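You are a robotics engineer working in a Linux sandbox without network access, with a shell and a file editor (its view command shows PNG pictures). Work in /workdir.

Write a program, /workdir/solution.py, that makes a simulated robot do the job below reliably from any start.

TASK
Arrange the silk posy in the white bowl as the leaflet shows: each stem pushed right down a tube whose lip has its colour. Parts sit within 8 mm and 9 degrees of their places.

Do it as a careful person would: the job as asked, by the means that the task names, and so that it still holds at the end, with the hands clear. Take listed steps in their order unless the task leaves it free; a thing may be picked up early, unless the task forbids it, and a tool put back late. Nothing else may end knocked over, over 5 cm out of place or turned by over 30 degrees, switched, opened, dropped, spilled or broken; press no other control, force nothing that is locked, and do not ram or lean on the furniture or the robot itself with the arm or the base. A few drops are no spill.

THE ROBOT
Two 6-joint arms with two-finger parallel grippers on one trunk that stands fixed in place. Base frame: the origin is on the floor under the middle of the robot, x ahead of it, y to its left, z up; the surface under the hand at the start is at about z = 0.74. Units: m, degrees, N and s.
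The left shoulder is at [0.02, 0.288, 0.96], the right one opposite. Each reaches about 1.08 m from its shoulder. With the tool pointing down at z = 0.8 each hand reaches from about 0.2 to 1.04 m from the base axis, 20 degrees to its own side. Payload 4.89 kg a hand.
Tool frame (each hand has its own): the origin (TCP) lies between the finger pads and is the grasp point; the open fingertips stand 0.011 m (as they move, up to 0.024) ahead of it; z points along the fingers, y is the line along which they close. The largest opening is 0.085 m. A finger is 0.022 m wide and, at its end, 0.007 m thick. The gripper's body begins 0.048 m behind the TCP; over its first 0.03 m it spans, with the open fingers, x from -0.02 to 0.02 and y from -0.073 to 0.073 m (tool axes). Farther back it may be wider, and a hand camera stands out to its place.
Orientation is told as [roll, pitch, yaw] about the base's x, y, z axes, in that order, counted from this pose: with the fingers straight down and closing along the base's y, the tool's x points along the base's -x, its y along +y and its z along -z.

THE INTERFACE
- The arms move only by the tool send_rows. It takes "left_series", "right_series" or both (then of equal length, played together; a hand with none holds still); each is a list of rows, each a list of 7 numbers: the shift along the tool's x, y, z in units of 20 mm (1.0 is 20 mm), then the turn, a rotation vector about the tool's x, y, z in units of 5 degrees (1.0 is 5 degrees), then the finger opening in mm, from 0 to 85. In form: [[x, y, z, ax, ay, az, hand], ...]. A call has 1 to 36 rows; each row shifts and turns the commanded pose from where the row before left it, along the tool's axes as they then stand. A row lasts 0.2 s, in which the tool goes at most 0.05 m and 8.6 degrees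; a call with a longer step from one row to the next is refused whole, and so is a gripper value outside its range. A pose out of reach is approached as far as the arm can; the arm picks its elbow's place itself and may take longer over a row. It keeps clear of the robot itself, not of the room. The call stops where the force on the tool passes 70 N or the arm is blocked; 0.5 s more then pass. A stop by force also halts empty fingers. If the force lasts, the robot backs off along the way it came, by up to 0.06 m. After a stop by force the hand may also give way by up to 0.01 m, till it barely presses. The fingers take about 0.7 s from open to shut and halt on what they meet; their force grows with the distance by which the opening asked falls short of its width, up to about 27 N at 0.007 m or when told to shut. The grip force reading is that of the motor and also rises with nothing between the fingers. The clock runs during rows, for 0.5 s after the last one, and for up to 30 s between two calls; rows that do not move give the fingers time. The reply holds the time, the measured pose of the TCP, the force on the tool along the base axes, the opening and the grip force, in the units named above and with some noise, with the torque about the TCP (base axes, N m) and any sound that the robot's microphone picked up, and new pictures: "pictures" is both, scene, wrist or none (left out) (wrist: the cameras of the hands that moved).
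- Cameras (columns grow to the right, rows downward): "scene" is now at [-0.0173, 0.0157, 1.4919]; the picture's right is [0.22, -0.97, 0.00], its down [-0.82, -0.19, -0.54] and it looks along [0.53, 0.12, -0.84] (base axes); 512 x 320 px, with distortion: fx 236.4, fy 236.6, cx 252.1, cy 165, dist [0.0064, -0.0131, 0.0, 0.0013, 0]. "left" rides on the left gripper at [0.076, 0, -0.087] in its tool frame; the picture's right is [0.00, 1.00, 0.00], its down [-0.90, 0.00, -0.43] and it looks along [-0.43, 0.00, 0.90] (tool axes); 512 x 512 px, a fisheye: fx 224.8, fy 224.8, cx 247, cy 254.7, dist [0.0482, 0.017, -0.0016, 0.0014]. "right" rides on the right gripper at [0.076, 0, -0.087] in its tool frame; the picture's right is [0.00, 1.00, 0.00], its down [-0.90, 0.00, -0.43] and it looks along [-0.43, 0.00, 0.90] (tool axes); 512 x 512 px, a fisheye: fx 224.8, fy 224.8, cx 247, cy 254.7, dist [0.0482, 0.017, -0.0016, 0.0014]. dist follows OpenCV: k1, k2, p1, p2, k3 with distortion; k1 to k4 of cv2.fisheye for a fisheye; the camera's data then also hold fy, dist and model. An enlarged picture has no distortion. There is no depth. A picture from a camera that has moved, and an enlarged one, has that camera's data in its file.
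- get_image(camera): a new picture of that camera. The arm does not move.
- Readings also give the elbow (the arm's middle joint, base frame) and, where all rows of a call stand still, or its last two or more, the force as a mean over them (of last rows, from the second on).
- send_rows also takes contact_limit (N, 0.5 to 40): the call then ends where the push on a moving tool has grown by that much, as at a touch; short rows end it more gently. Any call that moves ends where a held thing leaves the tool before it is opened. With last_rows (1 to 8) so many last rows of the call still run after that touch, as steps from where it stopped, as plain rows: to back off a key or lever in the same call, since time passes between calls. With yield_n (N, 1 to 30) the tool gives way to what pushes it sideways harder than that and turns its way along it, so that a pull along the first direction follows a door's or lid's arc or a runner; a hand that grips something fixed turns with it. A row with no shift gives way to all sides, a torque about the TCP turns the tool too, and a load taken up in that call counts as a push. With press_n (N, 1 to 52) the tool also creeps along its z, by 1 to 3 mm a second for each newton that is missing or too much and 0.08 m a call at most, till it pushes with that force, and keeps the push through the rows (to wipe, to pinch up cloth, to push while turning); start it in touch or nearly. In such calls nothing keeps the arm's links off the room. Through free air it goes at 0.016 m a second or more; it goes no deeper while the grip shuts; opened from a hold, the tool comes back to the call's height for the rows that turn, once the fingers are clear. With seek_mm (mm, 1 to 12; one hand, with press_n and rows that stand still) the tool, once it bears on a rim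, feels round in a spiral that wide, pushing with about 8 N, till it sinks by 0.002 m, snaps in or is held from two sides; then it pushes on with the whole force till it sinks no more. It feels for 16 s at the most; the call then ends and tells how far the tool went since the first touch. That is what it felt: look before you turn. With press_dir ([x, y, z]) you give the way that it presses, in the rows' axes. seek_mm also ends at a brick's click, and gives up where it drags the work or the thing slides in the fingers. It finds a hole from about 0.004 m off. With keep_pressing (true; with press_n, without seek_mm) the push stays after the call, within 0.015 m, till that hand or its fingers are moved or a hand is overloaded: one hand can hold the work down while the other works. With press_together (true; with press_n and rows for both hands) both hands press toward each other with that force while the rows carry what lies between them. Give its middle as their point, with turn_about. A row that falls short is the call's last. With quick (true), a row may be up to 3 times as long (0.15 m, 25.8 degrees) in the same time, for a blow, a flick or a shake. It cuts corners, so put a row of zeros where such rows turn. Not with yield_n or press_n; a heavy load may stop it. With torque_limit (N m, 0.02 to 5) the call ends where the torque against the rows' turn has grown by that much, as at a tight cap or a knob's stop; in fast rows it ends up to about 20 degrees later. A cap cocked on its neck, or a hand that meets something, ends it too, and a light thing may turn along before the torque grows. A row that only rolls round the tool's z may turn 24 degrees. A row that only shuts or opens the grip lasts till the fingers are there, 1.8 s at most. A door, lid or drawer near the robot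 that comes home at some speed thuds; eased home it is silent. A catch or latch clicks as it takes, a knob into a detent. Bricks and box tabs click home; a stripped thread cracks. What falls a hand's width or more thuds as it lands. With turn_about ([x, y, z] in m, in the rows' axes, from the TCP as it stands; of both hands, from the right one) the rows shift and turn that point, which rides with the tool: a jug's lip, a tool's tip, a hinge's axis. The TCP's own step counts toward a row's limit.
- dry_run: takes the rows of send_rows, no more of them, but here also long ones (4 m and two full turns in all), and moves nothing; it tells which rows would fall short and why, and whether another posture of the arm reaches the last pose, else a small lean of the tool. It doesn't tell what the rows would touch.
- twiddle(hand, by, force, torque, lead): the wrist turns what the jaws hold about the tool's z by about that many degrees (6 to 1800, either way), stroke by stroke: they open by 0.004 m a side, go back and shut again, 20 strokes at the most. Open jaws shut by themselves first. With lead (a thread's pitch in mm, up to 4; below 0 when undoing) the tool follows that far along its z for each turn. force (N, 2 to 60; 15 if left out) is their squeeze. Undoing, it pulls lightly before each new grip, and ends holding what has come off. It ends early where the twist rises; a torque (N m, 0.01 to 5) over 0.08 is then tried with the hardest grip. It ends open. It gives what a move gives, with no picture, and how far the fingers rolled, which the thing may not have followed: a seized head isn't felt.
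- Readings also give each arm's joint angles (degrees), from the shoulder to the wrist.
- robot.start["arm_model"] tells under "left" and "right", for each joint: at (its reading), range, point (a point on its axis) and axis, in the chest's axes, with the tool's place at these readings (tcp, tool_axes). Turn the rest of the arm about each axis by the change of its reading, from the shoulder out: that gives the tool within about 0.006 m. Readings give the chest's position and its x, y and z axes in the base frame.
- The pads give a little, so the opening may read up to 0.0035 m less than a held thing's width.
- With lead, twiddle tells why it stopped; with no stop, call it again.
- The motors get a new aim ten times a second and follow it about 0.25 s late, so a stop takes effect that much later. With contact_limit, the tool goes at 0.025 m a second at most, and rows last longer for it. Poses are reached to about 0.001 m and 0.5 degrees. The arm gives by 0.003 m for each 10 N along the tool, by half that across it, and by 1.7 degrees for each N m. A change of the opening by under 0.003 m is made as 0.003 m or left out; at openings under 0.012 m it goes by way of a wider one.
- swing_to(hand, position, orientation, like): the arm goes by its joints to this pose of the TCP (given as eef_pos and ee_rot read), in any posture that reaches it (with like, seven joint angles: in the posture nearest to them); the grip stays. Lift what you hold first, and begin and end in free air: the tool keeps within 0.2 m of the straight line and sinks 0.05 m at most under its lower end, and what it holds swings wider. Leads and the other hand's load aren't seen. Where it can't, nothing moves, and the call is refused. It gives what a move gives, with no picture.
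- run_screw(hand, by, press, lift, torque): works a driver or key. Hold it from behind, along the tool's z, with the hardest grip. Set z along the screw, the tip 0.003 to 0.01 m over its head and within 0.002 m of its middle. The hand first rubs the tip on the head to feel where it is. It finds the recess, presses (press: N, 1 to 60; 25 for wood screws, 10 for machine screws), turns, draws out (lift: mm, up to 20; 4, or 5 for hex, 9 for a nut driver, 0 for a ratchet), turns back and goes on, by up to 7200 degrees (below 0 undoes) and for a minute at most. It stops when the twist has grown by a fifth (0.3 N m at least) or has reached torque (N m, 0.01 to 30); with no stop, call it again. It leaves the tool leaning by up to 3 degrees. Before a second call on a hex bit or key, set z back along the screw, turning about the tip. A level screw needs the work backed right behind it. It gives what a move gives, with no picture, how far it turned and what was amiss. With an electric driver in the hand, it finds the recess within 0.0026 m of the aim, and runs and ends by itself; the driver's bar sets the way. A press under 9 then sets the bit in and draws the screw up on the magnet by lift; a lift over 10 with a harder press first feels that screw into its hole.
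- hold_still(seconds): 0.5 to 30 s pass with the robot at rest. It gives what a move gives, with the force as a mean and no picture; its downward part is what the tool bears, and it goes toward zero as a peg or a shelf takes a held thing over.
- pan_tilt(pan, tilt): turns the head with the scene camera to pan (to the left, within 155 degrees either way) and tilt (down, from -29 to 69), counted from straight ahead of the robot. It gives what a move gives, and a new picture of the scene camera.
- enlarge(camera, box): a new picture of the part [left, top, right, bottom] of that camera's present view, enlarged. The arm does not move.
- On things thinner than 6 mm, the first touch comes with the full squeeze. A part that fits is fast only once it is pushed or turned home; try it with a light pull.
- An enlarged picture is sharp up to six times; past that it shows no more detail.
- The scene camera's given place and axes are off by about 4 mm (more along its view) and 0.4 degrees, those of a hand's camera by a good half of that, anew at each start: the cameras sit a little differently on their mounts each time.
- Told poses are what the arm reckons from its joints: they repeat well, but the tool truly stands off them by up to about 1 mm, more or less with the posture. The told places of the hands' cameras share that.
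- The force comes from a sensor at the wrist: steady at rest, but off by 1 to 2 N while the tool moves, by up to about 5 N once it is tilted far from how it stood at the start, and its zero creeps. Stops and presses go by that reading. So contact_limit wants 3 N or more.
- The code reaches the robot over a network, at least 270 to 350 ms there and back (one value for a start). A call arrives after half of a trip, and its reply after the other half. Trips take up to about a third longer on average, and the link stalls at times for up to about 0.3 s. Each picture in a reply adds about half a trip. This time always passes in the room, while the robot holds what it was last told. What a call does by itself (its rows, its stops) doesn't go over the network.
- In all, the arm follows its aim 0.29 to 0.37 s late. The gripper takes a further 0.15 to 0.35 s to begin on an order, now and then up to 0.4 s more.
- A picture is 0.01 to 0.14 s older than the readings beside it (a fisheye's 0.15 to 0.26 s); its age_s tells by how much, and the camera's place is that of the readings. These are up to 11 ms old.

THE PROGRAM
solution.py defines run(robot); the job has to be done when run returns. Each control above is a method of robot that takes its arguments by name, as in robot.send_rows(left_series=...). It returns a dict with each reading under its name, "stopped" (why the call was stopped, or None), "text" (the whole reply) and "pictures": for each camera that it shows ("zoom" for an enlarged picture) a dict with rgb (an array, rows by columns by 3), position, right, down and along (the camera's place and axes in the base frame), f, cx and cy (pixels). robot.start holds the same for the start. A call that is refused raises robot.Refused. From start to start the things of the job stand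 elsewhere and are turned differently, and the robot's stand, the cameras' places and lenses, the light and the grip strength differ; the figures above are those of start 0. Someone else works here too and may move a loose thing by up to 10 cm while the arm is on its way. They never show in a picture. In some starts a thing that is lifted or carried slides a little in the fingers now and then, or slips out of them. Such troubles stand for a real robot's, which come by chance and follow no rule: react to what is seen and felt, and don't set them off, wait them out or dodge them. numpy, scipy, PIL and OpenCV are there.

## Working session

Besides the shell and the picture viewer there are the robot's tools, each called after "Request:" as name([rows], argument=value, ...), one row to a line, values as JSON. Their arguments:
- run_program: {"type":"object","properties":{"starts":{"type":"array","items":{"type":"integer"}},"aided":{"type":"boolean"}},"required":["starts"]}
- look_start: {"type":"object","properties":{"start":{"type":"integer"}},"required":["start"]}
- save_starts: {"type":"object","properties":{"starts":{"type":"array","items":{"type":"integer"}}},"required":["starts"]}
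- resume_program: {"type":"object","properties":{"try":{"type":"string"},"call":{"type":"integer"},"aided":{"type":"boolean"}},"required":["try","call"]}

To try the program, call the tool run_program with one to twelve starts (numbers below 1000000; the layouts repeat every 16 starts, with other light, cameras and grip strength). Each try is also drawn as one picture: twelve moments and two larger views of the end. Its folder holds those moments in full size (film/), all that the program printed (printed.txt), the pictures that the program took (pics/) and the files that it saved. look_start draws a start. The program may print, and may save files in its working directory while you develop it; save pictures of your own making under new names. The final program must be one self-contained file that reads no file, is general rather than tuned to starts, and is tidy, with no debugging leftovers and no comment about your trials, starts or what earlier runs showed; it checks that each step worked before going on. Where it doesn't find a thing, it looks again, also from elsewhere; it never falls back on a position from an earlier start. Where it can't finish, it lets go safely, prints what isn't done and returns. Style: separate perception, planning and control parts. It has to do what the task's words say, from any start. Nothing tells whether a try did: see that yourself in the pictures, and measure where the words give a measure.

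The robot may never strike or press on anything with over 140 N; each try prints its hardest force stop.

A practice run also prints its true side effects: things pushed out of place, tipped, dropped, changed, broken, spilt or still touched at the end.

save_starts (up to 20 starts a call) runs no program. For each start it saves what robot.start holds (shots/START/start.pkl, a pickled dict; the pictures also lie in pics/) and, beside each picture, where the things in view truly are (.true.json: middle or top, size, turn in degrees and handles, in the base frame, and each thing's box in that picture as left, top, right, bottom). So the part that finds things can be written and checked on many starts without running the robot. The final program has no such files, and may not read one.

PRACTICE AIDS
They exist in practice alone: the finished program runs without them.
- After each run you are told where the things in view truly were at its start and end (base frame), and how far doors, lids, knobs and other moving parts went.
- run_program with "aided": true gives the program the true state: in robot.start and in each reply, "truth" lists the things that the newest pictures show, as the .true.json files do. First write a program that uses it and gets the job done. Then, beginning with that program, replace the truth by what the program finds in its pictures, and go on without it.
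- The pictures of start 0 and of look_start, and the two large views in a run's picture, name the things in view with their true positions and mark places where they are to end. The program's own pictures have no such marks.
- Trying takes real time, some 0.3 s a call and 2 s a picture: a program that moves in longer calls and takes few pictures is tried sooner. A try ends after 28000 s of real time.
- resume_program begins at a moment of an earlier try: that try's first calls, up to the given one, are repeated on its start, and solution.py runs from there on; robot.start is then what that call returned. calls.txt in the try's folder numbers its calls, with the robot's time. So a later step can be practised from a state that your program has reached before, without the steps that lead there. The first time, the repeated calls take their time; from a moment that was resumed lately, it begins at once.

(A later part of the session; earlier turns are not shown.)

```bash
cd /workdir; sed -n 330,520p src/b_vision.py
```

```text
        stick, end = np.linspace(0.004, kind.bare, 12), np.array([0.001, 0.0025, 0.005])
        groups = [row(stick, [-0.0015, 0.0015]), row(stick, [-0.0035, 0.0035]), row(end), row(-end)]
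        if kind is LEAF:
            groups += [row(np.linspace(0.078, 0.108, 5), [-0.007, 0, 0.007]), ring(0.031, np.arange(-120, 121, 30))]
        elif kind is LAVENDER:
            groups += [row(np.linspace(0.073, 0.116, 6), [-0.003, 0.003]),
                       np.vstack([row([0.085, 0.105], [-0.011, 0.011]),
                                  grid([0.073], [-0.002, 0.002], [-0.008]).reshape(-1, 3),
                                  grid([0.116], [-0.002, 0.002], [0.008]).reshape(-1, 3)])]
        else:
            groups += [ring(0.011, np.arange(0, 360, 40)), ring(kind.width / 2 + 0.003, np.arange(0, 360, 30))]
        self.kind, self.probes = kind, np.vstack(groups)
        self.member = np.repeat(np.eye(len(groups)), [len(group) for group in groups], 0)
        self.on_stick = self.member[:, :self.HEAD].any(1)

    def points(self, view, tips, axes):
        sight = unit(tips + axes * self.kind.length / 2 - view.place)
        across = unit(np.cross(axes, sight))
        return tips[:, None] + self.probes @ np.stack([axes, across, np.cross(sight, across)], 1)

    def usable(self, view, stem, scene):
        """The probes that neither the scene nor the stem's own head hides."""
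        points = self.points(view, stem.tip[None], stem.axis[None])[0]
        beside_head = length(np.cross(stem.head - view.place, unit(points - view.place))) > 0.5 * self.kind.width
        return (beside_head | ~self.on_stick) & ~hidden(view, points, scene)

    def fit(self, views, usable, tips, axes):
        """For each stem, the mean evidence in each group of probes."""
        doubt = 0.15 * self.member.sum(0)
        total, count, split = np.tile(doubt * self.UNSEEN, (len(tips), 1)), doubt, self.on_stick.sum()
        for view, mask in zip(views, usable):
            points = self.points(view, tips, axes)
            values = np.hstack([view.sample("green", points[:, :split]), view.sample(self.kind.colour, points[:, split:])])
            seen = np.isfinite(values) & mask
            total, count = total + np.where(seen, values, 0) @ self.member, count + seen @ self.member
        return total / count


TEMPLATES = {kind: Template(kind) for kind in KINDS}


def refine_stem(views, stem, scene=None, spread=0.003, rounds=10, weights=Template.WEIGHTS):
    """The stem moved to where it fits the views best."""
    template = TEMPLATES[stem.kind]
    views = [view for view in views if view.shows(stem.at(np.array([0, 0.5, 1]) * stem.kind.length)).any()]
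    usable = [template.usable(view, stem, scene) for view in views]
    heights, in_hole = (-np.inf, np.inf), scene and stem.is_upright and scene.is_at_block(stem.at(0.035), -0.008)
    if in_hole:
        heights = (HOLE_BOTTOM, HOLE_BOTTOM)
    elif scene and scene.table[cell_of(stem.tip)]:
        heights = (TABLE, TABLE) if stem.is_upright else (TABLE + STICK_RADIUS, np.inf)
    sideways = frame(stem.axis, np.roll(stem.axis, 1) + [0.1, 0.2, -0.3]).T

    def poses(shifts):
        tips = stem.tip + shifts[:, :3] @ sideways
        tips[:, 2] = np.clip(tips[:, 2], *heights)
        heads = tips + UP if in_hole else stem.head + shifts[:, [3, 4, 2]] @ sideways
        return tips, unit(heads - tips)

    def fits(shifts):
        return template.fit(views, usable, *poses(shifts))

    best = maximise(lambda shifts: fits(shifts) @ weights, np.zeros(5), np.full(5, spread), rounds, 120)[0][None]
    tips, axes = poses(best)
    return Stem(stem.kind, tips[0], axes[0], float(fits(best)[0] @ Template.WEIGHTS))


def measure_stem(views, stem, scene):
    """A loose stem as it lies near where it is expected, or None."""
    tries = [refine_stem(views, stem, scene, spread) for spread in (0.003, 0.006, 0.012)]
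    if max(each.score for each in tries) < 0.62:
        others = [other for other in scene.loose if other is not stem] + scene.posy()
        nearby = find_stems(views, scene, length(CELLS - stem.head * [1, 1, 0] - TABLE * UP) < 0.08, [stem.kind])
        tries += [each for each in nearby if not is_ghost(views, each, others)]
    best = max(tries, key=lambda each: each.score - 2 * length(each.head - stem.head))
    best = refine_stem(views, best, scene, 0.0015, 10, Template.STICK_FIRST)
    return best if best.score > 0.38 else None


def measure_held(views, stem):
    """A stem in a hand as it is near where it is expected, or None."""
    tries = [refine_stem(views, stem, None, spread, 12, Template.STICK_FIRST) for spread in (0.002, 0.005, 0.012)]
    best = max(tries, key=lambda each: each.score - 2 * length(each.head - stem.head))
    best = refine_stem(views, best, None, 0.0015, 12, Template.STICK_FIRST)
    return best if best.score > 0.3 else None


def is_seated(views, stem):
    """Whether the views show the head of such a stem in that place."""
    template = TEMPLATES[stem.kind]
    usable = [template.usable(view, stem, None) for view in views]
    return template.fit(views, usable, stem.tip[None], stem.axis[None])[0, Template.HEAD] > 0.5


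def find_table(views):
    """The cells of the table top."""
    wood = evidence(views, "wood", CELLS) > 0.5
    rows, columns = (ndimage.binary_fill_holes(wood.mean(axis) > 0.6 * wood.mean(axis).max()) for axis in (1, 0))
    return np.outer(rows, columns)


def find_clutter(views, scene):
    """Places at the back of the table where something bigger than a flower stands."""
    behind = ndimage.binary_erosion(scene.table.any(0), iterations=5) & (CELLS[..., 0] > scene.bowl.x + 0.16)
    if scene.leaflet:
        behind &= np.abs(scene.leaflet.local(CELLS)[..., 1]) > LEAFLET_WIDTH / 2 + 0.06
    covered = behind & (evidence(views, "wood", CELLS, 1.0) < 0.25)
    return CELLS[::5, ::5][ndimage.binary_opening(covered, np.ones((9, 13)), border_value=1)[::5, ::5]]


def head_candidates(views, scene, region, kinds):
    """Kinds and places that have the head's colour, over the head's size, in all views."""
    heights = np.arange(0.75, 0.89, 0.01)
    points = CELLS[region] + UP * (heights[:, None, None] - TABLE)
    clear = [view.shows(points) for view in views]
    for view, mask in zip(views, clear):
        mask[mask] = ~hidden(view, points[mask], scene)
    seen = np.sum(clear, 0)
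    for kind in kinds:
        total = np.zeros(seen.shape)
        for view, mask in zip(views, clear):
            total[mask] += np.nan_to_num(view.sample(kind.colour, points[mask]))
        volume = np.zeros((len(heights), *region.shape))
        volume[:, region] = total / (seen + 0.5)
        size = 2 * int(0.3 * kind.width / CELL) + 1
        volume = ndimage.uniform_filter(volume, (1, size, size)) - 0.7 * ndimage.uniform_filter(volume, (1, 21, 21))
        for _ in range(3 * kind.count + 3):
            k, i, j = np.unravel_index(volume.argmax(), volume.shape)
            if volume[k, i, j] < 0.3:
                break
            yield kind, CELLS[i, j] + UP * (heights[k] - TABLE)
            volume[max(k - 3, 0):k + 4, length(CELLS - CELLS[i, j]) < 0.02] = 0


def stems_from_head(views, kind, head, scene):
    """The stems that fit best with their head near that place."""
    rise = np.linspace(-1, 1, 4000)
    axes = heading(np.arange(len(rise)) * 137.508) * np.sqrt(1 - rise ** 2)[:, None] + UP * rise[:, None]
    axes = axes[head[2] - rise * kind.head > TABLE - 0.03]
    points = head - axes[:, None] * (kind.head - np.linspace(0.005, kind.bare, 8))[:, None]
    fit = pooled([np.where(hidden(view, points, scene), np.nan, view.sample("stick", points)) for view in views], 0.3).mean(1)
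    guesses = []
    while len(guesses) < 3 and fit.max() > 0.4:
        axis = axes[fit.argmax()]
        guesses.append(Stem(kind, head - axis * kind.head, axis))
        fit[angle_between(axes, axis) < 25] = 0
    if head[2] > TABLE + 0.6 * kind.head:
        guesses.append(Stem(kind, np.append(head[:2], HOLE_BOTTOM), UP))
    return [refine_stem(views, guess, scene, 0.004, 7) for guess in guesses]


def is_supported(stem, scene):
    """Whether a stem can rest like that: it stands at a block, or its lower end is on something."""
    if stem.is_upright:
        return scene.is_at_block(stem.tip, 0.015)
    return TABLE - 0.03 < min(stem.tip[2], stem.head[2] - stem.kind.width / 2) < BLOCK_TOP + 0.015


def is_ghost(views, stem, others):
    """Whether nearly all of the stem's image belongs to the other stems."""
    if not others:
        return False
    centres, radii = spheres_of(others)
    points = stem.at(np.linspace(0, stem.kind.length, 20))
    taken = []
    for view in views:
        miss = length(np.cross((centres - view.place)[:, None], unit(points - view.place)))
        taken.append(np.where(view.shows(points), np.any(miss < radii[:, None] + 0.002, 0), np.nan))
    return pooled(taken, 1).mean() > 0.7 or any(length(stem.head - other.head) < 0.012 for other in others)


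def find_stems(views, scene, region, kinds=KINDS):
    """The loose stems over that region of the table, the clearest first."""
    found = []
    for kind, head in head_candidates(views, scene, region, kinds):
        found += stems_from_head([view for view in views if view.shows(head)], kind, head, scene)
    found = [refine_stem(views, stem, scene, 0.002) for stem in found if stem.score > 0.3]
    stems = []
    for stem in sorted(found, key=lambda stem: -stem.score):
        if stem.score > 0.3 and is_supported(stem, scene) and not is_ghost(views, stem, stems + scene.posy()):
            stems.append(stem)
    return stems
```

```bash
cd /workdir; sed -n 1,330p src/c_planning.py
```

```text
# =============================================================================
# Planning
# =============================================================================

CAMERA_PLACE = np.array([0.076, 0, -0.087])  # in the tool's axes
CAMERA_AXES = frame([-0.43, 0, 0.9], Y)
CAMERA_SIGHT = unit([-0.12, 0, 1])           # where it sees well past the fingers
APPROACH = 0.07                              # from so far back the hand comes straight on
LIFT = 0.16                                  # so far it carries a stem straight off
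DRAG = 0.035                                 # so far it drags a stem that it cannot get round
WIDE = 0.085                                 # the largest opening
RELEASE = 0.014                              # by so much the fingers open to let go
HOVER = 0.014                                # of the tip over the lip, before it goes in
AWKWARD = 6.5                                # the cost of a grip that is better avoided
ROLLS = np.arange(0, 360, 10)


class Kinematics:
    """The joint angles and the links of one arm, for poses of its tool."""

    def __init__(self, model, chest):
        moving = [0, 1, 3, 4, 5, 6]
        points, axes, self.readings, self.limits = (np.array(model[k])[moving] for k in ("point", "axis", "at", "range"))
        tool = pose(np.array(model["tool_axes"]).T, model["tcp"] + chest)
        points, fingers, side = points + chest, tool[:3, 2], axes[1]
        self.base = points[0]
        self.upper, self.fore = length(np.cross(np.diff(points[1:4], axis=0), side))
        self.hand = (tool[:3, 3] - points[4]) @ fingers
        wrist = tool[:3, 3] - self.hand * fingers
        self.link, self.offset = length(wrist - points[4]), (wrist - self.base) @ side
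        self.signs = np.sign(dot(axes, np.array([UP, side, side, side, np.cross(fingers, side), fingers])))
        self.zero = self.solve(tool)[0]
        self.failures = []  # poses that have led to trouble

    def solve(self, poses):
        """The arm's angles, and the places of its elbow, the end of its forearm and its wrist joints."""
        x, y, z, place = np.moveaxis(poses[..., :3, :], -1, 0)
        wrist = place - self.hand * z - self.base
        bearing = np.arctan2(wrist[..., 1], wrist[..., 0]) - np.arcsin(np.clip(self.offset / length(wrist[..., :2]), -1, 1))
        out = heading(np.degrees(bearing))
        side = np.cross(UP, out)
        link = unit(np.cross(z, side))
        end = wrist - self.link * link - self.offset * side
        bend = np.arccos(np.clip((dot(end, end) - self.upper ** 2 - self.fore ** 2) / (2 * self.upper * self.fore), -1, 1))
        lean = (np.arctan2(dot(end, out), end[..., 2])
                - np.arctan2(self.fore * np.sin(bend), self.upper + self.fore * np.cos(bend)))
        angles = [bearing, lean, bend, np.pi / 2 - np.arctan2(link[..., 2], dot(link, out)) - lean - bend,
                  np.arcsin(np.clip(dot(z, side), -1, 1)), np.arctan2(dot(y, link), -dot(x, link))]
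        elbow = self.upper * (out * np.sin(lean)[..., None] + UP * np.cos(lean)[..., None])
        return np.degrees(np.stack(angles, -1)), self.base + np.stack([elbow, end, end + self.offset * side, wrist], -2)

    def joints(self, poses):
        joints = self.readings + self.signs * (self.solve(poses)[0] - self.zero)
        joints[..., 5] = (joints[..., 5] + 180) % 360 - 180
        return joints

    def slack(self, poses):
        """By about how many degrees the arm keeps off its limits and its singular postures."""
        angles, places = self.solve(poses)
        joints = self.joints(poses)
        return np.min([np.minimum(joints - self.limits[:, 0], self.limits[:, 1] - joints).min(-1) - 4,
                       angles[..., 1] + 46, angles[..., 2] - 14, 157 - angles[..., 2], 68 - np.abs(angles[..., 4]),
                       400 * (length((places[..., 3, :] - self.base)[..., :2]) - 0.18)], 0)

    def strain(self, poses):
        """The cost of a pose for the arm. Poses like those that have led to trouble cost more."""
        slack = self.slack(poses)
        cost = np.where(slack > 0, ramp(slack, 15, 0) ** 2 + (tilt(poses) / 45) ** 2, np.inf)
        for failure in self.failures:
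            apart = length(np.swapaxes(poses - failure, -1, -2))
            cost = cost + 1.5 * ramp(apart[..., 3], 0.04, 0) * ramp(apart[..., :3].max(-1), 0.8, 0)
        return cost

    def spheres(self, poses):
        """Spheres round the links, from the shoulder to the hand."""
        elbow, end, link, wrist = np.moveaxis(self.solve(poses)[1], -2, 0)
        centres = [self.base + (elbow - self.base) * share + link - end for share in np.linspace(0, 1, 6)]
        centres += [elbow + (end - elbow) * share for share in np.linspace(0, 1, 6)] + [link, wrist]
        centres += [backed(poses, distance)[..., :3, 3] for distance in (0.19, 0.15)]
        return np.stack(centres, -2), np.array([0.1] + [0.075] * 6 + [0.06] * 7 + [0.05] * 2)

    def between(self, start, goal, stride=0.04):
        """Poses on a straight way, with the last joint turning evenly inside its range."""
        first, last = self.joints(np.array([start, goal]))[:, 5]
        count = int(length(goal[:3, 3] - start[:3, 3]) / stride) + 1
        while True:
            share = np.linspace(0, 1, count + 1)
            blend = start + (goal - start) * share[:, None, None]
            poses = pose(frame(blend[:, :3, 2], X + 0.3 * UP), blend[:, :3, 3])
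            roll = self.signs[5] * (first + (last - first) * share - self.joints(poses)[:, 5])
            poses = poses @ pose(turn(UP, roll[:, None]), np.zeros(3))
            largest = np.degrees(Rotation.from_matrix((np.linalg.inv(poses[:-1]) @ poses[1:])[:, :3, :3]).magnitude().max())
            if largest < 8 or count > 90:
                return poses
            count = int(count * largest / 8) + 1


@cache
def hand_points(gap):
    """Points all over the outside of the hand, in the tool's axes."""
    points = []
    for low, high in hand_boxes(gap):
        counts = np.ceil((high - low) / (0.011 if high[2] > 0 else 0.027)).astype(int) + 1
        box = grid(*map(np.linspace, low, high, counts)).reshape(-1, 3)
        points.append(box[box_distance(box, low, high) > -1e-6])
    return np.vstack(points)


def clearance(centres, radii, gap, approach):
    """The least distance from the hand, and the space it comes through, to spheres in the tool's axes."""
    return np.min([(box_distance(centres, low - approach * UP, high) - radii).min(-1, initial=1)
                   for low, high in hand_boxes(gap)], 0)


def body_of(arm, tool):
    """Spheres that fill an arm and its hand, with the tool at that pose."""
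    points = carried(tool, hand_points(arm.gap))
    return [arm.kinematics.spheres(tool), (points, np.full(len(points), 0.004))]


def parked_mate(arm):
    return body_of(arm.mate, arm.mate.rest)


class Obstacles:
    """The fixed things of a scene, together with some stems and the body of the other arm."""

    def __init__(self, scene, stems=(), body=(), solid=True):
        self.scene, self.solid = scene, solid
        parts = [spheres_of(stems), *body]
        if solid and scene.bowl:
            parts.append((scene.bowl.lips(), np.full(len(TUBES), 0.007)))
        if solid and scene.clutter is not None:
            parts.append((scene.clutter + 0.04 * UP, np.full(len(scene.clutter), 0.03)))
        self.centres, self.radii = (np.concatenate(part) for part in zip(*parts))

    def solid_distance(self, points, table=True):
        if not self.solid:
            return np.ones(points.shape[:-1])
        scene, height = self.scene, points[..., 2]
        distances = [np.maximum(points[..., 0] - 0.15, height - 0.88)] + [height - TABLE] * table
        for block in scene.blocks:
            top = np.array([BLOCK_HALF, BLOCK_HALF, BLOCK_TOP - TABLE])
            distances.append(box_distance(block.local(points), -top, top))
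        if scene.leaflet:
            local = scene.leaflet.local(points)
            distances.append(np.max([local @ LEAFLET_FACE, np.abs(local[..., 1]) - LEAFLET_WIDTH / 2, height - LEAFLET_TOP], 0))
        if scene.bowl:
            radius = length((points - scene.bowl.centre)[..., :2])
            flare = np.interp(height, [TABLE, 0.755, 0.775, BOWL_RIM], [0.058, 0.072, 0.08, BOWL_RADIUS])
            distances.append(np.maximum(radius - flare, height - 0.808))
        return np.min(distances, 0)

    def near(self, points, reach):
        low, high = points.reshape(-1, 3).min(0), points.reshape(-1, 3).max(0)
        keep = box_distance(self.centres, low, high) < reach + self.radii
        return self.centres[keep], self.radii[keep]

    def room_for_spheres(self, centres, radii, table=True):
        """The least distance from each set of spheres to the obstacles."""
        others, sizes = self.near(centres, 0.07 + radii.max())
        apart = (length(centres[..., None, :] - others) - sizes).min(-1, initial=1)
        return (np.minimum(self.solid_distance(centres, table), apart) - radii).min(-1)

    def room_for_hand(self, poses, gap, approach=0.0):
        """The least distance from the hand to the obstacles, also while it comes on from behind."""
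        points = carried(poses, hand_points(gap))
        centres, radii = self.near(points, 0.03 + approach)
        return np.minimum(self.solid_distance(points).min(-1), clearance(within(poses, centres), radii, gap, approach))

    def room_for_arm(self, arm, poses, gap, approach=0.0):
        """The same for the whole arm, and for the hand beside its own shoulder."""
        centres, radii = arm.kinematics.spheres(poses)
        links = self.room_for_spheres(centres[..., 2:, :], radii[2:]) - 0.005
        shoulder = clearance(within(poses, centres[..., :4, :]), radii[:4], gap, approach)
        return np.min([self.room_for_hand(poses, gap, approach), links, shoulder], 0)


def crowding(room, least, enough):
    """The cost of a clearance: nothing where it is enough, 4 at the least that will do."""
    return np.where(room >= least, 4 * ramp(room, enough, least) ** 2, np.inf)


def cheapest(costs, surcharge, batch=100):
    """The index and the cost of the best choice. Surcharges are dear to compute, so they are asked
    for only while they can still matter."""
    order, best = np.argsort(costs), (None, np.inf)
    for start in range(0, np.isfinite(costs).sum(), batch):
        part = order[start:start + batch]
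        if costs[part[0]] >= best[1]:
            break
        totals = costs[part] + surcharge(part)
        if totals.min() < best[1]:
            best = part[totals.argmin()], totals.min()
    return best


# ----- ways and viewpoints ---------------------------------------------------

def plan_way(arm, goal, obstacles):
    """The corners of a free way to the goal, or None."""
    def room(poses):
        result = obstacles.room_for_arm(arm, poses, arm.gap)
        if arm.held:
            centres, radii = arm.held.spheres()
            result = np.minimum(result, obstacles.room_for_spheres(carried(poses, centres), radii))
        return result

    def along(corners):
        return np.vstack([arm.kinematics.between(a, b, 0.025) for a, b in zip([arm.pose] + corners, corners)])

    def surcharge(part):
        poses = along(ways[part[0]])
        if arm.kinematics.slack(poses).min() < min(0, slack_at_ends - 1):
            return np.inf
        return crowding(room(poses).min(), min(0.008, room_at_ends - 0.003), room_at_ends - 0.002)

    ends = np.array([arm.pose, goal])
    room_at_ends, slack_at_ends = min(room(ends).min(), 0.03), arm.kinematics.slack(ends).min()
    straight, ways = along([goal]), [[goal]]
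    for height, pull, shares in product((0.93, 0.99, 1.05, 1.11, 1.18), (0, 0.12), product((0, 0.3), (0.7, 1))):
        corners = straight[np.round(np.array(shares) * (len(straight) - 1)).astype(int)]
        inward = unit((arm.rest - corners)[:, :3, 3] * [1, 1, 0])
        corners = shifted(corners, UP * np.maximum(height - corners[:, 2:3, 3], 0) + pull * inward)
        ways.append([corner for corner in corners if length((ends - corner)[:, :3, 3]).min() > 0.005] + [goal])
    lengths = [length(np.diff(np.array([arm.pose] + way)[:, :3, 3], axis=0)).sum() + 0.1 * len(way) for way in ways]
    index, _ = cheapest(2 * np.array(lengths), surcharge, 1)
    return None if index is None else ways[index]


def plan_viewpoint(arm, target, sight, obstacles, after, distances=(0.23, 0.28, 0.34)):
    """A pose from which the arm's camera looks at the target in that direction, or None."""
    axes = frame(sight, heading(ROLLS[::2])) @ frame(CAMERA_SIGHT, X).T
    poses = np.vstack([pose(axes, target - sight * distance - axes @ CAMERA_PLACE) for distance in distances])
    roll = np.abs(arm.kinematics.joints(poses)[:, 5] - arm.kinematics.joints(after)[5])
    costs = arm.kinematics.strain(poses) + roll / 150 + np.repeat(distances, len(axes)) * 15
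    index, _ = cheapest(costs, lambda part: crowding(obstacles.room_for_arm(arm, poses[part], WIDE), 0.02, 0.04), 20)
    return None if index is None else poses[index]


def plan_looks(arm, stem, obstacles):
    """Up to three viewpoints that show a loose stem well, from different sides."""
    line = stem.at(np.linspace(0, stem.kind.length, 8))
    target, lean = line.mean(0), 0.75 if abs(stem.axis[2]) > 0.9 else 0.5
    sights = [-UP] + [unit(lean * heading(bearing) - UP) for bearing in range(0, 360, 45)]
    rays = line[:, None] - np.array(sights)[:, None, None] * np.arange(0.012, 0.2, 0.008)[:, None]
    seen = (obstacles.room_for_spheres(rays, np.zeros(1)) > 0).mean(1)
    across = unit(np.cross(sights, stem.axis))
    merit, looks = seen + 0.01 * np.cross(sights, stem.axis)[:, 2] ** 2, []
    while len(looks) < 3 and merit.max() > 0.02:
        index = merit.argmax()
        look = plan_viewpoint(arm, target, sights[index], obstacles, looks[-1] if looks else arm.pose)
        merit[index] = 0
        if look is not None:
            looks.append(look)
            merit = np.minimum(merit, seen * (0.1 + angle_between(across, across[index]) / 60))
    return looks


def plan_round(arm, scene):
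    """Viewpoints that together show all of the posy."""
    obstacles, looks = Obstacles(scene, scene.posy() + scene.loose, parked_mate(arm)), []
    for sight in [-UP] + [unit(0.5 * heading(bearing) - UP) for bearing in (0, 90, 180, 270)]:
        look = plan_viewpoint(arm, scene.bowl.centre + 0.14 * UP, sight, obstacles, looks[-1] if looks else arm.pose)
        looks += [] if look is None else [look]
    return looks


# ----- gripping a stem -------------------------------------------------------

@dataclass
class Grip:
    """How a hand is to take a stem."""
    arm: object
    stem: Stem
    pose: np.ndarray
    gap: float               # the opening with which it comes
    cost: float = 0.0
    away: np.ndarray = None  # the direction in which it leaves

    @property
    def drags(self):
        """A head that is pinched lengthwise needs no room at its sides, but can only be dragged."""
        return abs(self.pose[:3, 1] @ self.stem.axis) > 0.5


def hold(kind, place, slant, depth):
    """A stem in the tool's axes: the fingers hold it at that place, at that depth and at that angle."""
    to_tip = X * np.sin(np.radians(slant)) + UP * np.cos(np.radians(slant))
    return Stem(kind, UP * depth + to_tip * place, -to_tip)


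def head_hold(kind, slant):
    return hold(kind, kind.head, slant, 0.01)


def setting_hold(kind, depth=0.021):
    """The hold for putting a stem in. A flower is held by its head, which leaves room for its
    neighbours. The blades of a leaf sprig give no firm hold, so that is held by its stick."""
    return hold(kind, 0.048, kind.slant, depth) if kind is LEAF else head_hold(kind, kind.slant)


def place_held(held):
    """The place along a held stem that lies between the fingertips."""
    return (0.012 * UP - held.tip) @ held.axis


def is_by_head(held):
    return place_held(held) > held.kind.bare


def is_ready(held):
    """Whether a stem can be put in as it is held."""
    if held.kind is LEAF:
        return 0.044 < place_held(held) < LEAF.bare and angle_between(held.axis, setting_hold(LEAF).axis) < 15
    return is_by_head(held)


def is_of_use(held):
    """Whether a stem can be put in as it is held, or at least be handed over."""
    return is_ready(held) or (held.kind is not LEAF and held.axis[2] < 0.5)


def width_held(held):
    return held.kind.width if is_by_head(held) else 2 * STICK_RADIUS


def frame_of(stem):
```

```bash
cd /workdir; sed -n 330,580p src/c_planning.py; cat hook.py; cat ev.py; cat ed.py; cat build.py
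```

```text
def frame_of(stem):
    return pose(frame(stem.axis, np.cross(stem.axis, UP + 0.001 * X)), stem.tip)


def tool_poses(held, stem, rolls=ROLLS):
    """The poses of the tool, rolled about the stem, in which what it holds lies where the stem does."""
    rolled = frame_of(stem) @ pose(turn(UP, rolls[:, None]), np.zeros(3))
    return rolled @ np.linalg.inv(pose(frame(held.axis, Y), held.tip))


def grip_choices(kind):
    """All holds of a kind of stem, each with its opening and its cost."""
    for slant, spare in product((12, 20, 28, 38, 50, 60, 72, 82, 98, -20, -38, -60, -82, -98), (0.02, 0.009)):
        cost = abs(slant - kind.slant) / 12 + 1.5 * (spare < 0.02) + 3.5 * (kind is LEAF)
        yield head_hold(kind, slant), kind.width + spare, cost
    for depth, gap in product((0.013, 0.016, 0.0185, 0.0205, 0.022), (0.02, 0.014, 0.01)):
        cost = ((depth - 0.013) / 0.008) ** 2 + ((0.02 - gap) / 0.008) ** 2 + 3 * (depth > 0.021)
        if kind is LEAF and depth > 0.018:
            yield setting_hold(kind, depth), gap, cost - 0.4
        for place, slant in product(np.arange(kind.bare - 0.013, 0.008, -0.01), (58, 70, 82, 94, 106, -58, -70, -82, -94, -106)):
            if (kind.head - place) * np.sin(np.radians(abs(slant))) > kind.width / 2 + 0.012:
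                in_the_way = abs(slant) < 80 and not (slant == 70 and kind.head - place > 0.058)
                handy = ((place - kind.head + 0.06) / 0.025) ** 2 + 0.4 * (slant < 0) + 2.5 * in_the_way
                yield hold(kind, place, slant, depth), gap, cost + (3 + 0.3 * handy if kind is LEAF else handy)
    for place, slant in product((0.025, 0.045), (128, 140, -128, -140)):
        yield hold(kind, place, slant, 0.013), 0.02, 3.5


@cache
def grip_table(kind):
    """The tool's poses in a stem's own axes for all holds and rolls, with their openings and costs."""
    stem = Stem(kind, np.zeros(3), X)
    choices = [(tool_poses(held, stem), gap, cost) for held, gap, cost in grip_choices(kind)]
    lengthwise = tool_poses(hold(kind, kind.length - kind.span / 2, 81, 0.023), stem)
    for quarter, aside in product((90, -90), (0, 0.005, -0.005)):
        choices.append((lengthwise @ pose(turn(UP, quarter), aside * Y), kind.span + 0.016, AWKWARD + 1 + 200 * abs(aside)))
    poses, gaps, costs = zip(*choices)
    return np.linalg.inv(frame_of(stem)) @ np.vstack(poses), np.repeat(gaps, len(ROLLS)), np.repeat(costs, len(ROLLS))


def plan_way_out(grip, fixed, loose):
    """The direction in which the stem comes away most freely and stays over the table, and the cost of that."""
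    centres, radii = grip.stem.spheres()
    if grip.drags:
        steps, ways = np.linspace(0, DRAG, 10), heading(ROLLS[::2])
        costs = 3 * ramp(fixed.room_for_spheres(centres + DRAG * ways[:, None], radii, table=False), DRAG, 0)
    else:
        steps = np.concatenate([np.arange(0, 0.03, 0.003), np.linspace(0.03, LIFT, 12)])
        ways = np.array([grip.stem.axis] if grip.stem.is_upright else [UP] + [
            unit(UP + slope * heading(bearing)) for slope in (0.45, 1.1) for bearing in range(0, 360, 30)])
        costs = angle_between(ways, ways[0]) / 40
    inside = CELL * ndimage.distance_transform_edt(fixed.scene.table)[cell_of(grip.stem.head + steps[-1] * ways)]
    risks = (10 if grip.drags else 1.5) * ramp(inside, 0.07, 0)
    costs += risks - risks.min()

    def rubbing(index):
        shifts = steps[:, None] * ways[index]
        poses, total = shifted(grip.pose, shifts), 0
        for obstacles, weight in ((fixed, 2500), (loose, 1200)):
            for room in (obstacles.room_for_spheres(centres + shifts[:, None], radii),
                         obstacles.room_for_hand(poses, grip.gap)):
                total += weight * max(min(room[0], 0.003) - room.min() - 0.0005, 0)
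        return total + (np.inf if grip.arm.kinematics.slack(poses[-1]) < -2 else 0)

    index, total = cheapest(costs, lambda part: [rubbing(i) for i in part], 1)
    return ways[index or 0], total


def plan_grip(arm, stem, scene, neighbours, tubes=()):
    """The best grip of a loose stem among its neighbours, once those tubes are filled too; or None."""
    poses, gaps, costs = grip_table(stem.kind)
    poses = frame_of(stem) @ poses
    lowest = (poses[:, 2, 3] + 0.0245 * poses[:, 2, 2] - 0.011 * np.abs(poses[:, 2, 0])
              - (gaps / 2 + 0.007) * np.abs(poses[:, 2, 1]))
    keep = (tilt(poses) < np.where(np.abs(poses[:, :3, 1] @ stem.axis) > 0.5, 30, 55)) & (lowest > TABLE + 0.0005)
    poses, gaps = poses[keep], gaps[keep]
    costs = costs[keep] + arm.kinematics.strain(poses) + (tilt(poses) / 45) ** 2
    costs[arm.kinematics.slack(backed(poses, APPROACH)) < 0] = np.inf
    fixed = Obstacles(scene, scene.posy(tubes) + [other for other in neighbours if other.is_upright], parked_mate(arm))
    loose = Obstacles(scene, neighbours, solid=False)

    def surcharge(part):
        result = np.zeros(len(part))
        for gap in set(gaps[part]):
            same = poses[part][gaps[part] == gap]
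            firm, soft = fixed.room_for_arm(arm, same, gap, APPROACH), loose.room_for_hand(same, gap, APPROACH)
            result[gaps[part] == gap] = crowding(firm, 0.0005, 0.0035) + 800 * np.maximum(0.003 - soft, 0)
        return result

    index, cost = cheapest(costs, surcharge)
    if index is None:
        return None
    grip = Grip(arm, stem, poses[index], gaps[index])
    grip.away, leaving = plan_way_out(grip, fixed, loose)
    grip.cost = cost + leaving
    return grip if np.isfinite(grip.cost) else None


def plan_job(arms, scene):
    """The grip of the stem that is to be taken next, or None. That is one of the kind whose turn it
    is, unless another one has to be put out of the way first."""
    def best_grip(stem, alone=False, tubes=()):
        neighbours = [] if alone else [other for other in scene.loose if other is not stem]
        grips = [grip for arm in arms if (grip := plan_grip(arm, stem, scene, neighbours, tubes))]
        for grip in grips:
            keeps_it = kind is LEAF or is_ready(stem.moved(np.linalg.inv(grip.pose)))
            grip.cost += 3 * (stem.kind is kind and (grip.arm if keeps_it else grip.arm.mate) not in able)
        return min(grips, key=lambda grip: grip.cost + length(stem.head - grip.arm.kinematics.base), default=None)

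    def cost(grip):
        return grip.cost if grip else np.inf

    def gets_shut_in(stem):
        if length(stem.at(np.linspace(0, stem.kind.length, 5))[:, :2] - scene.bowl.centre[:2]).min() > 0.19:
            return False
        later = cost(best_grip(stem, True, scene.free_tubes(kind)))
        return later > AWKWARD and later > cost(best_grip(stem, True)) + 1.5

    def apart(a, b):
        return length(a.spheres()[0][:, None] - b.spheres()[0]).min()

    kind = scene.next_kind()
    able = [arm for arm in arms if plan_insertion(arm, setting_hold(kind), scene)]
    wanted = [stem for stem in scene.loose if gets_shut_in(stem)] or [s for s in scene.loose if s.kind is kind]
    best = min(map(best_grip, wanted), key=cost, default=None)
    if cost(best) > AWKWARD:
        hemmed = [stem for stem in wanted if cost(best_grip(stem, True)) < cost(best) - 2]
        for stem, other in sorted(product(hemmed, scene.loose), key=lambda pair: apart(*pair)):
            if other not in wanted and apart(stem, other) < 0.1 and cost(grip := best_grip(other)) < cost(best) - 2:
                return grip
    return best


# ----- handing over, putting in and putting down -----------------------------

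def over_bowl(start, ends, scene):
    """The share of each straight way from which a stem could fall on to the bowl."""
    return ramp(length((np.linspace(start, ends, 8) - scene.bowl.centre)[..., :2]), 0.2, 0.1).mean(0)


def plan_meeting(holder, scene):
    """Poses in which the holder shows its stem and the other hand looks at it from the side, or None.
    From there that hand can take the head, if the stem is to be handed over."""
    helper, held, kind = holder.mate, holder.held, holder.held.kind
    side = np.sign((holder if is_by_head(held) else helper).kinematics.base[1])
    view = hold(kind, kind.head - 0.06, 90, 0.02) if is_by_head(held) else head_hold(kind, 38)
    now, choices, costs = held.moved(holder.pose).head, [], []
    for x, y, z, lean, quarter in product((0.44, 0.52), np.arange(-0.18, 0.5, 0.06), (0.91, 0.97, 1.03), (35, 50), (90, -90)):
        head, axis = np.array([x, y, z]), turn(X, -side * lean) @ UP
        stem = Stem(kind, head - axis * kind.head, axis)
        poses = [tool_poses(held, stem), backed(tool_poses(view, stem, ROLLS + quarter), 0.09)]
        if not is_ready(held):
            poses += [backed(poses[0], 0.09), tool_poses(setting_hold(kind), stem, ROLLS + quarter)]
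        choices.append(np.stack(poses, 1))
        risk = ramp(length(stem.at(0.06)[:2] - scene.bowl.centre[:2]), 0.24, 0.12) + 2 * over_bowl(now, head, scene)
        far = ramp(max(length(head - arm.kinematics.base) for arm in (holder, helper)), 0.85, 1.05)
        costs.append(np.full(len(ROLLS), 2 * length(head - now) + 5 * z - 3 * x + 3 * risk + 2 * far))
    choices, costs, arms = np.vstack(choices), np.concatenate(costs), [holder, helper] * 2
    for arm, poses in zip(arms, np.swapaxes(choices, 0, 1)):
        costs += arm.kinematics.strain(poses) * 2 / choices.shape[1]
    obstacles = Obstacles(scene, scene.posy() + scene.loose)
    centres, radii = held.spheres()

    def between_arms(choice):
        """The room that the helper has beside the holder's links, and the holder beside the parked helper."""
        links = Obstacles(scene, body=[holder.kinematics.spheres(pose) for pose in choice[::2]], solid=False)
        return min(links.room_for_arm(helper, choice[1::2], WIDE).min(),
                   Obstacles(scene, body=body_of(holder, choice[0]), solid=False).room_for_arm(helper, choice[1], WIDE),
                   parked.room_for_arm(holder, choice[0], holder.gap))

    def surcharge(part):
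        rooms = [obstacles.room_for_arm(arm, poses, WIDE) for arm, poses in zip(arms, np.swapaxes(choices[part], 0, 1))]
        rooms.append(obstacles.room_for_spheres(carried(choices[part, 0], centres), radii))
        return crowding(np.min(rooms, 0), 0.015, 0.04) + crowding(np.array([*map(between_arms, choices[part])]), 0.008, 0.025)

    parked = Obstacles(scene, body=parked_mate(holder), solid=False)
    index, _ = cheapest(costs, surcharge, 20)
    return None if index is None else choices[index, :2]


def plan_take(giver, scene):
    """The other hand's grip on the head of the stem that the giver holds by the stick, or None."""
    taker, stem = giver.mate, giver.held.moved(giver.pose)
    kind, gap = stem.kind, stem.kind.width + 0.022
    poses = tool_poses(setting_hold(kind), stem)
    costs = (taker.kinematics.strain(poses) + taker.kinematics.strain(backed(poses, APPROACH))
             + (angle_between(poses[:, :3, 1], taker.pose[:3, 1]) / 30) ** 2)
    obstacles = Obstacles(scene, scene.posy() + scene.loose, body_of(giver, giver.pose))

    def surcharge(part):
        rooms = [obstacles.room_for_arm(taker, poses[part], opening, APPROACH) for opening in (gap, kind.width)]
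        return crowding(np.min(rooms, 0), 0.001, 0.006)

    index, _ = cheapest(costs, surcharge)
    return None if index is None else Grip(taker, stem, poses[index], gap)


def plan_insertion(arm, held, scene):
    """A free tube for a stem that is held like that, and the tool's roll about it there; or None.
    The tubes that are farthest from the other arm come first."""
    kind = held.kind
    obstacles, rolls, options = Obstacles(scene, scene.posy() + scene.loose, parked_mate(arm)), np.arange(0, 360, 5), []
    for tube in scene.free_tubes(kind):
        seated = scene.bowl.seated(tube)
        poses = tool_poses(held, seated, rolls)
        above = shifted(poses, seated.axis * (TUBE_DEPTH + HOVER))
        ends = [poses, above, shifted(above, UP * 0.04), backed(poses, APPROACH)]
        room = np.minimum(obstacles.room_for_arm(arm, poses, width_held(held) + RELEASE, APPROACH),
                          obstacles.room_for_arm(arm, above, width_held(held)))
        wraps = np.ptp([arm.kinematics.joints(end)[:, 5] for end in ends], axis=0) > 90
        lip = scene.bowl.tube(tube)[0]
        sight = np.linspace(lip, carried(above, CAMERA_PLACE[None])[:, 0], 25, axis=1)[:, 4:]
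        costs = (np.max([arm.kinematics.strain(end) for end in ends], 0) + crowding(room, 0.001, 0.008)
                 + (obstacles.room_for_spheres(sight, np.zeros(1)) < 0.002) - 12 * length(lip - arm.mate.kinematics.base))
        options += [(cost, tube, roll) for cost, roll in zip(costs[~wraps], rolls[~wraps]) if np.isfinite(cost)]
    return min(options)[1:] if options else None


def plan_put_down(arm, scene):
    """A pose in which the held stem lies at a free place of the table, or None."""
    held, kind = arm.held, arm.held.kind
    inside = ndimage.binary_erosion(scene.table, iterations=12)
    heads = np.repeat(CELLS[::8, ::8][inside[::8, ::8]], 12, 0) + UP * kind.width / 2
    rise = (kind.width / 2 - STICK_RADIUS) / kind.head
    axes = unit(heading(np.arange(len(heads)) * 30.0) + UP * rise)
    line = heads[:, None] - axes[:, None] * np.linspace(0, kind.head, 5)[:, None]
    now = held.moved(arm.pose).head
    costs = (3 * length(heads - now) + 3 * ramp(np.abs(heads[:, 1]), 0.3, 0.5) + 6 * over_bowl(now, heads, scene)
             + crowding(length(line - scene.bowl.centre).min(1), 0.17, 0.24)
             + np.where(inside[cell_of(line)].all(1), 0, np.inf))
    obstacles, chosen = Obstacles(scene, scene.posy(range(len(TUBES))) + scene.loose, parked_mate(arm)), {}

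    def surcharge(part):
        total = crowding(obstacles.room_for_spheres(line[part], np.zeros(1), table=False), 0.03, 0.07)
        for i, index in enumerate(part):
            if np.isfinite(total[i]):
                poses = tool_poses(held, Stem(kind, line[index, -1], axes[index]))
                poses = poses[tilt(poses) < tilt(poses).min() + 12]
                fingertips = carried(poses, hand_points(arm.gap + RELEASE))[..., 2].min(1)
                poses = shifted(poses, UP * np.maximum(TABLE + 0.004 - fingertips, 0.003)[:, None])
                cost = (arm.kinematics.strain(poses) + arm.kinematics.strain(shifted(poses, UP * APPROACH))
                        + crowding(obstacles.room_for_arm(arm, poses, arm.gap + RELEASE, APPROACH), 0.002, 0.004))
                total[i] += cost.min()
                chosen[index] = poses[cost.argmin()]
        return total

    return chosen.get(cheapest(costs, surcharge)[0])


# ---- dev hook ----
import pickle as _pk, time as _time, traceback as _tb, builtins as _bi
_LOG = open('dev.txt', 'w', buffering=1); _EV = []; _S = dict(t=0, n=0, pic=None, truth=[], F=None)
def _log(*a): _bi.print(f"[{_S['n']:4d} {_S['t']:6.1f}]", *a, file=_LOG)
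def print(*a): _log('PRINT', *a); _bi.print(f"[{_S['n']}]", *a)
def _st(x): return x and (KINDS.index(x.kind), x.tip.copy(), x.axis.copy(), x.score)
def _state(f):
    sc = f.scene
    return dict(bowl=sc.bowl and vars(sc.bowl).copy(), leaflet=sc.leaflet and vars(sc.leaflet).copy(), blocks=[vars(b).copy() for b in sc.blocks], loose=[_st(x) for x in sc.loose], filled=set(sc.filled),
                arms=[dict(pose=a.pose, opening=a.opening, asked=a.asked, held=_st(a.held), cam=vars(a.camera).copy()) for a in f.arms])
class _Robot:
    def __init__(s, r): s.r = r; s.start = r.start; s.Refused = r.Refused
    def __getattr__(s, k):
        def call(**kw):
            rep = getattr(s.r, k)(**kw); _S['n'] += 1; _S['t'] = rep.get('t', _S['t']); _S['rep'] = rep
            if rep.get('stopped') and 'as much as was asked' not in rep['stopped']: _log('   stop:', rep['stopped'][:200])
            for w in ('short', 'sound', 'microphone', 'thud'):
                if w in rep['text'][:rep['text'].find('truth')]: i = rep['text'].find(w); _log('   TEXT', rep['text'][max(0, i - 60):i + 160].replace('\n', ' ')); break
            if k == 'enlarge': _S['truth'] = rep.get('truth', [])
            return rep
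        return call
def _mm(v): return np.round(np.array(v) * 1000, 1).tolist()
def _hold(h):
    sl = np.degrees(np.arctan2(-h.axis[0], -h.axis[2])); pl = place_held(h)
    return f'pl {pl*1000:.1f} sl {sl:.1f} side {np.degrees(np.arcsin(h.axis[1])):.1f} at {_mm(h.at(pl))} score {h.score:.2f}'
def _true(x):
    c = x.at(x.kind.length / 2); ts = [np.array(t['centre']) - c for t in _S['truth'] if t['name'] == x.kind.name]
    e = min(ts, key=length, default=None)
    return '' if e is None or length(e) > .04 else f'truth-me {_mm(e)} along {e@x.axis*1000:.1f}'
def _wrap(cls, name, before=None, after=None):
    old = getattr(cls, name) if cls else globals()[name]
    def new(*a, **k):
        c = before(*a, **k) if before else None
        r = old(*a, **k)
        if after: after(r, c, *a, **k)
        return r
    setattr(cls, name, new) if cls else globals().__setitem__(name, new)
def _save(): _pk.dump(_EV, open('events.pkl', 'wb'))
def _ev(tag, **k): _EV.append(dict(tag=tag, n=_S['n'], state=_state(_S['F']), truth=_S['truth'], **k))
_wrap(Arm, 'follow', None, lambda r, c, a, p, **k: (not k and a.distance_to(p[-1]) > .004) and _log('  off goal', a.side, r, _mm(a.pose[:3, 3] - p[-1][:3, 3]), p[-1][:3, 3].round(2)))
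def _look(r, c, f, arm, *a): r.n = _S['n']; r.side = arm.side; _ev('look', side=arm.side)
_wrap(Florist, 'look', None, _look)
def _stock(r, c, f):
    sc = f.scene; _log('STOCK', np.round(list(vars(sc.bowl).values()), 4), 'blocks', len(sc.blocks), *[f'{x.kind.name[:4]} {x.score:.2f}' for x in sc.loose]); _ev('stock', table=sc.table, clutter=sc.clutter)
_wrap(Florist, 'take_stock', None, _stock)
_wrap(None, 'measure_stem', None, lambda r, c, v, x, sc: (_log('  stem', x.kind.name, x.head.round(3), 'NONE' if r is None else f'score {r.score:.2f} dtip {_mm(r.tip-x.tip)} dhead {_mm(r.head-x.head)} z {_mm([r.tip[2]-TABLE, r.head[2]-TABLE])} {_true(r)}'), _ev('stem', views=[w.n for w in v], before=_st(x), after=_st(r))))
_wrap(None, 'measure_held', None, lambda r, c, v, x: (_log('  held', 'NONE' if r is None else f'score {r.score:.2f} dtip {_mm(r.tip-x.tip)} dhead {_mm(r.head-x.head)} {_true(r)}'), _ev('held', views=[w.n for w in v], before=_st(x), after=_st(r))))
_wrap(Florist, 'measure_hold', None, lambda r, c, f, a: _log('  hold', a.side, _hold(a.held), 'gap', a.opening))
_wrap(Florist, 'grip', lambda f, g: _log('GRIP', g.arm.side, g.stem.kind.name, g.stem.head.round(3), _hold(g.stem.moved(np.linalg.inv(g.pose))), f'gap {g.gap} cost {g.cost:.1f} tilt {tilt(g.pose):.0f}'), lambda r, c, f, g: _log('  got', r, g.arm.opening))
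def _tipe(a, g):
    if not a.held: return ''
    e = a.load.tip - a.held.moved(g).tip; ax = a.load.axis; return f'tip off {length(np.cross(e, ax))*1000:.1f}'
_wrap(Arm, 'touches', None, lambda r, c, a, g, *x, **k: _log('  feel', a.side, r, f'left {a.distance_to(g)*1000:.1f}', _tipe(a, g), _S['rep'][a.side + '_contact_force'], a.opening))
_wrap(Arm, 'move', None, lambda r, c, a, g, *x: x == (0.003,) and _log('  pre', _tipe(a, g)))
_wrap(None, 'is_seated', None, lambda r, c, v, x: (r or _log('  NOT SEATED', x.kind.name, len(v), _true(x)), _ev('seated', views=[w.n for w in v], stem=_st(x), ok=r)))
_wrap(None, 'refine_bowl', None, lambda r, c, v, b: _log('  bowl', r and (_mm([r.x - b.x, r.y - b.y]), round(float(r.yaw - b.yaw), 1)), [len(sight_lips(w, r or b)) for w in v]))
_wrap(None, 'plan_insertion', None, lambda r, c, a, h, sc: a.held is h and _log('INSERT', a.side, r and (r[0], int(r[1]))))
_wrap(Florist, 'insert', None, lambda r, c, f, a: (_log('  inserted', r, len(f.scene.filled)), _ev('insert', ok=r), _save()))
_wrap(Florist, 'drag', lambda f, g: _log('DRAG', g.arm.side, g.stem.kind.name, g.stem.head.round(3), g.away.round(2), f'cost {g.cost:.1f} tilt {tilt(g.pose):.0f}'))
_wrap(Arm, 'feel_round', lambda a, d: a.load, lambda r, c, a, d: _log('  SEEK', _mm(a.load.tip - c.tip), f'sank {(a.load.tip - c.tip) @ d * 1000:.1f}'))
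_wrap(Arm, 'weigh', None, lambda r, c, a: _log('  weigh', round(r, 2)))
_wrap(Florist, 'put_down', lambda f, a: _log('PUT DOWN', a.side))
def run(robot):
    t0 = _time.time(); f = _S['F'] = Florist(_Robot(robot))
    try: _bi.print('done', f.arrange()); f.withdraw()
    except Exception: _log(_tb.format_exc()); _bi.print('CRASH', _tb.format_exc()[-300:])
    _ev('end'); _save(); _bi.print('filled', len(f.scene.filled), 't', _S['t'], 'real', round(_time.time() - t0), 'cpu', round(_time.process_time()), 'MB', __import__('resource').getrusage(0).ru_maxrss >> 10)
from dev import *
import json
def events(run): return pickle.load(open(f'/workdir/runs/{run}/events.pkl','rb'))
@cache
def picmap(run):
    import os
    calls=[int(l.split()[0]) for l in open(f'/workdir/runs/{run}/calls.txt') if 'enlarge' in l]
    pics=sorted(int(f.split('_')[0]) for f in os.listdir(f'/workdir/runs/{run}/pics') if f.endswith('zoom.png'))
    assert len(calls)==len(pics),(len(calls),len(pics))
    return dict(zip(calls,pics))
def picture(run,n):
    n=picmap(run)[n]
    d=json.load(open(f'/workdir/runs/{run}/pics/{n:03d}_zoom.json')); d['rgb']=cv2.imread(f'/workdir/runs/{run}/pics/{n:03d}_zoom.png')[...,::-1].copy(); return d
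def st_(x): return x and Stem(KINDS[x[0]],x[1],x[2],x[3])
def view_of(run,e):
    a=e['state']['arms'][e['side']=='right']; p=picture(run,e['n']); v=View(p,Camera(**a['cam'])); v.rgb=p['rgb']; v.n=e['n']; v.side=e['side']
    for b in e['state']['arms']: v.cover_with_hand(b['pose'],b['opening'])
    if e['state']['filled']: v.cover_with_heads([Bowl(**e['state']['bowl']).seated(i) for i in e['state']['filled']])
    return v
def sheet(ims,cols,out,size=None):
    ims=[cv2.resize(i,(size,size),interpolation=cv2.INTER_AREA) if size else i for i in ims]
    while len(ims)%cols: ims.append(ims[0]*0)
    cv2.imwrite(out,np.vstack([np.hstack(ims[i:i+cols]) for i in range(0,len(ims),cols)]))
def gam(im,g=.7): return (255*(im/255.)**g).astype(np.uint8)
import re
A,B,C,D=['/workdir/src/'+x for x in ('a_common.py','b_vision.py','c_planning.py','d_control.py')]
def sub(f,a,b,n=1):
    s=open(f).read(); assert s.count(a)==n,(f,a,s.count(a)); open(f,'w').write(s.replace(a,b))
def between(f,a,b,new):
    s=open(f).read(); i=s.index(a); j=s.index(b,i); open(f,'w').write(s[:i]+new+s[j:])
import glob,sys
text=''.join(open(f).read() for f in sorted(glob.glob('/workdir/src/[a-d]_*.py')))
for extra in sys.argv[1:]: text+=open(extra).read()
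open('/workdir/solution.py','w').write(text); compile(text,'s','exec'); print(len(text.splitlines()),'lines')
```

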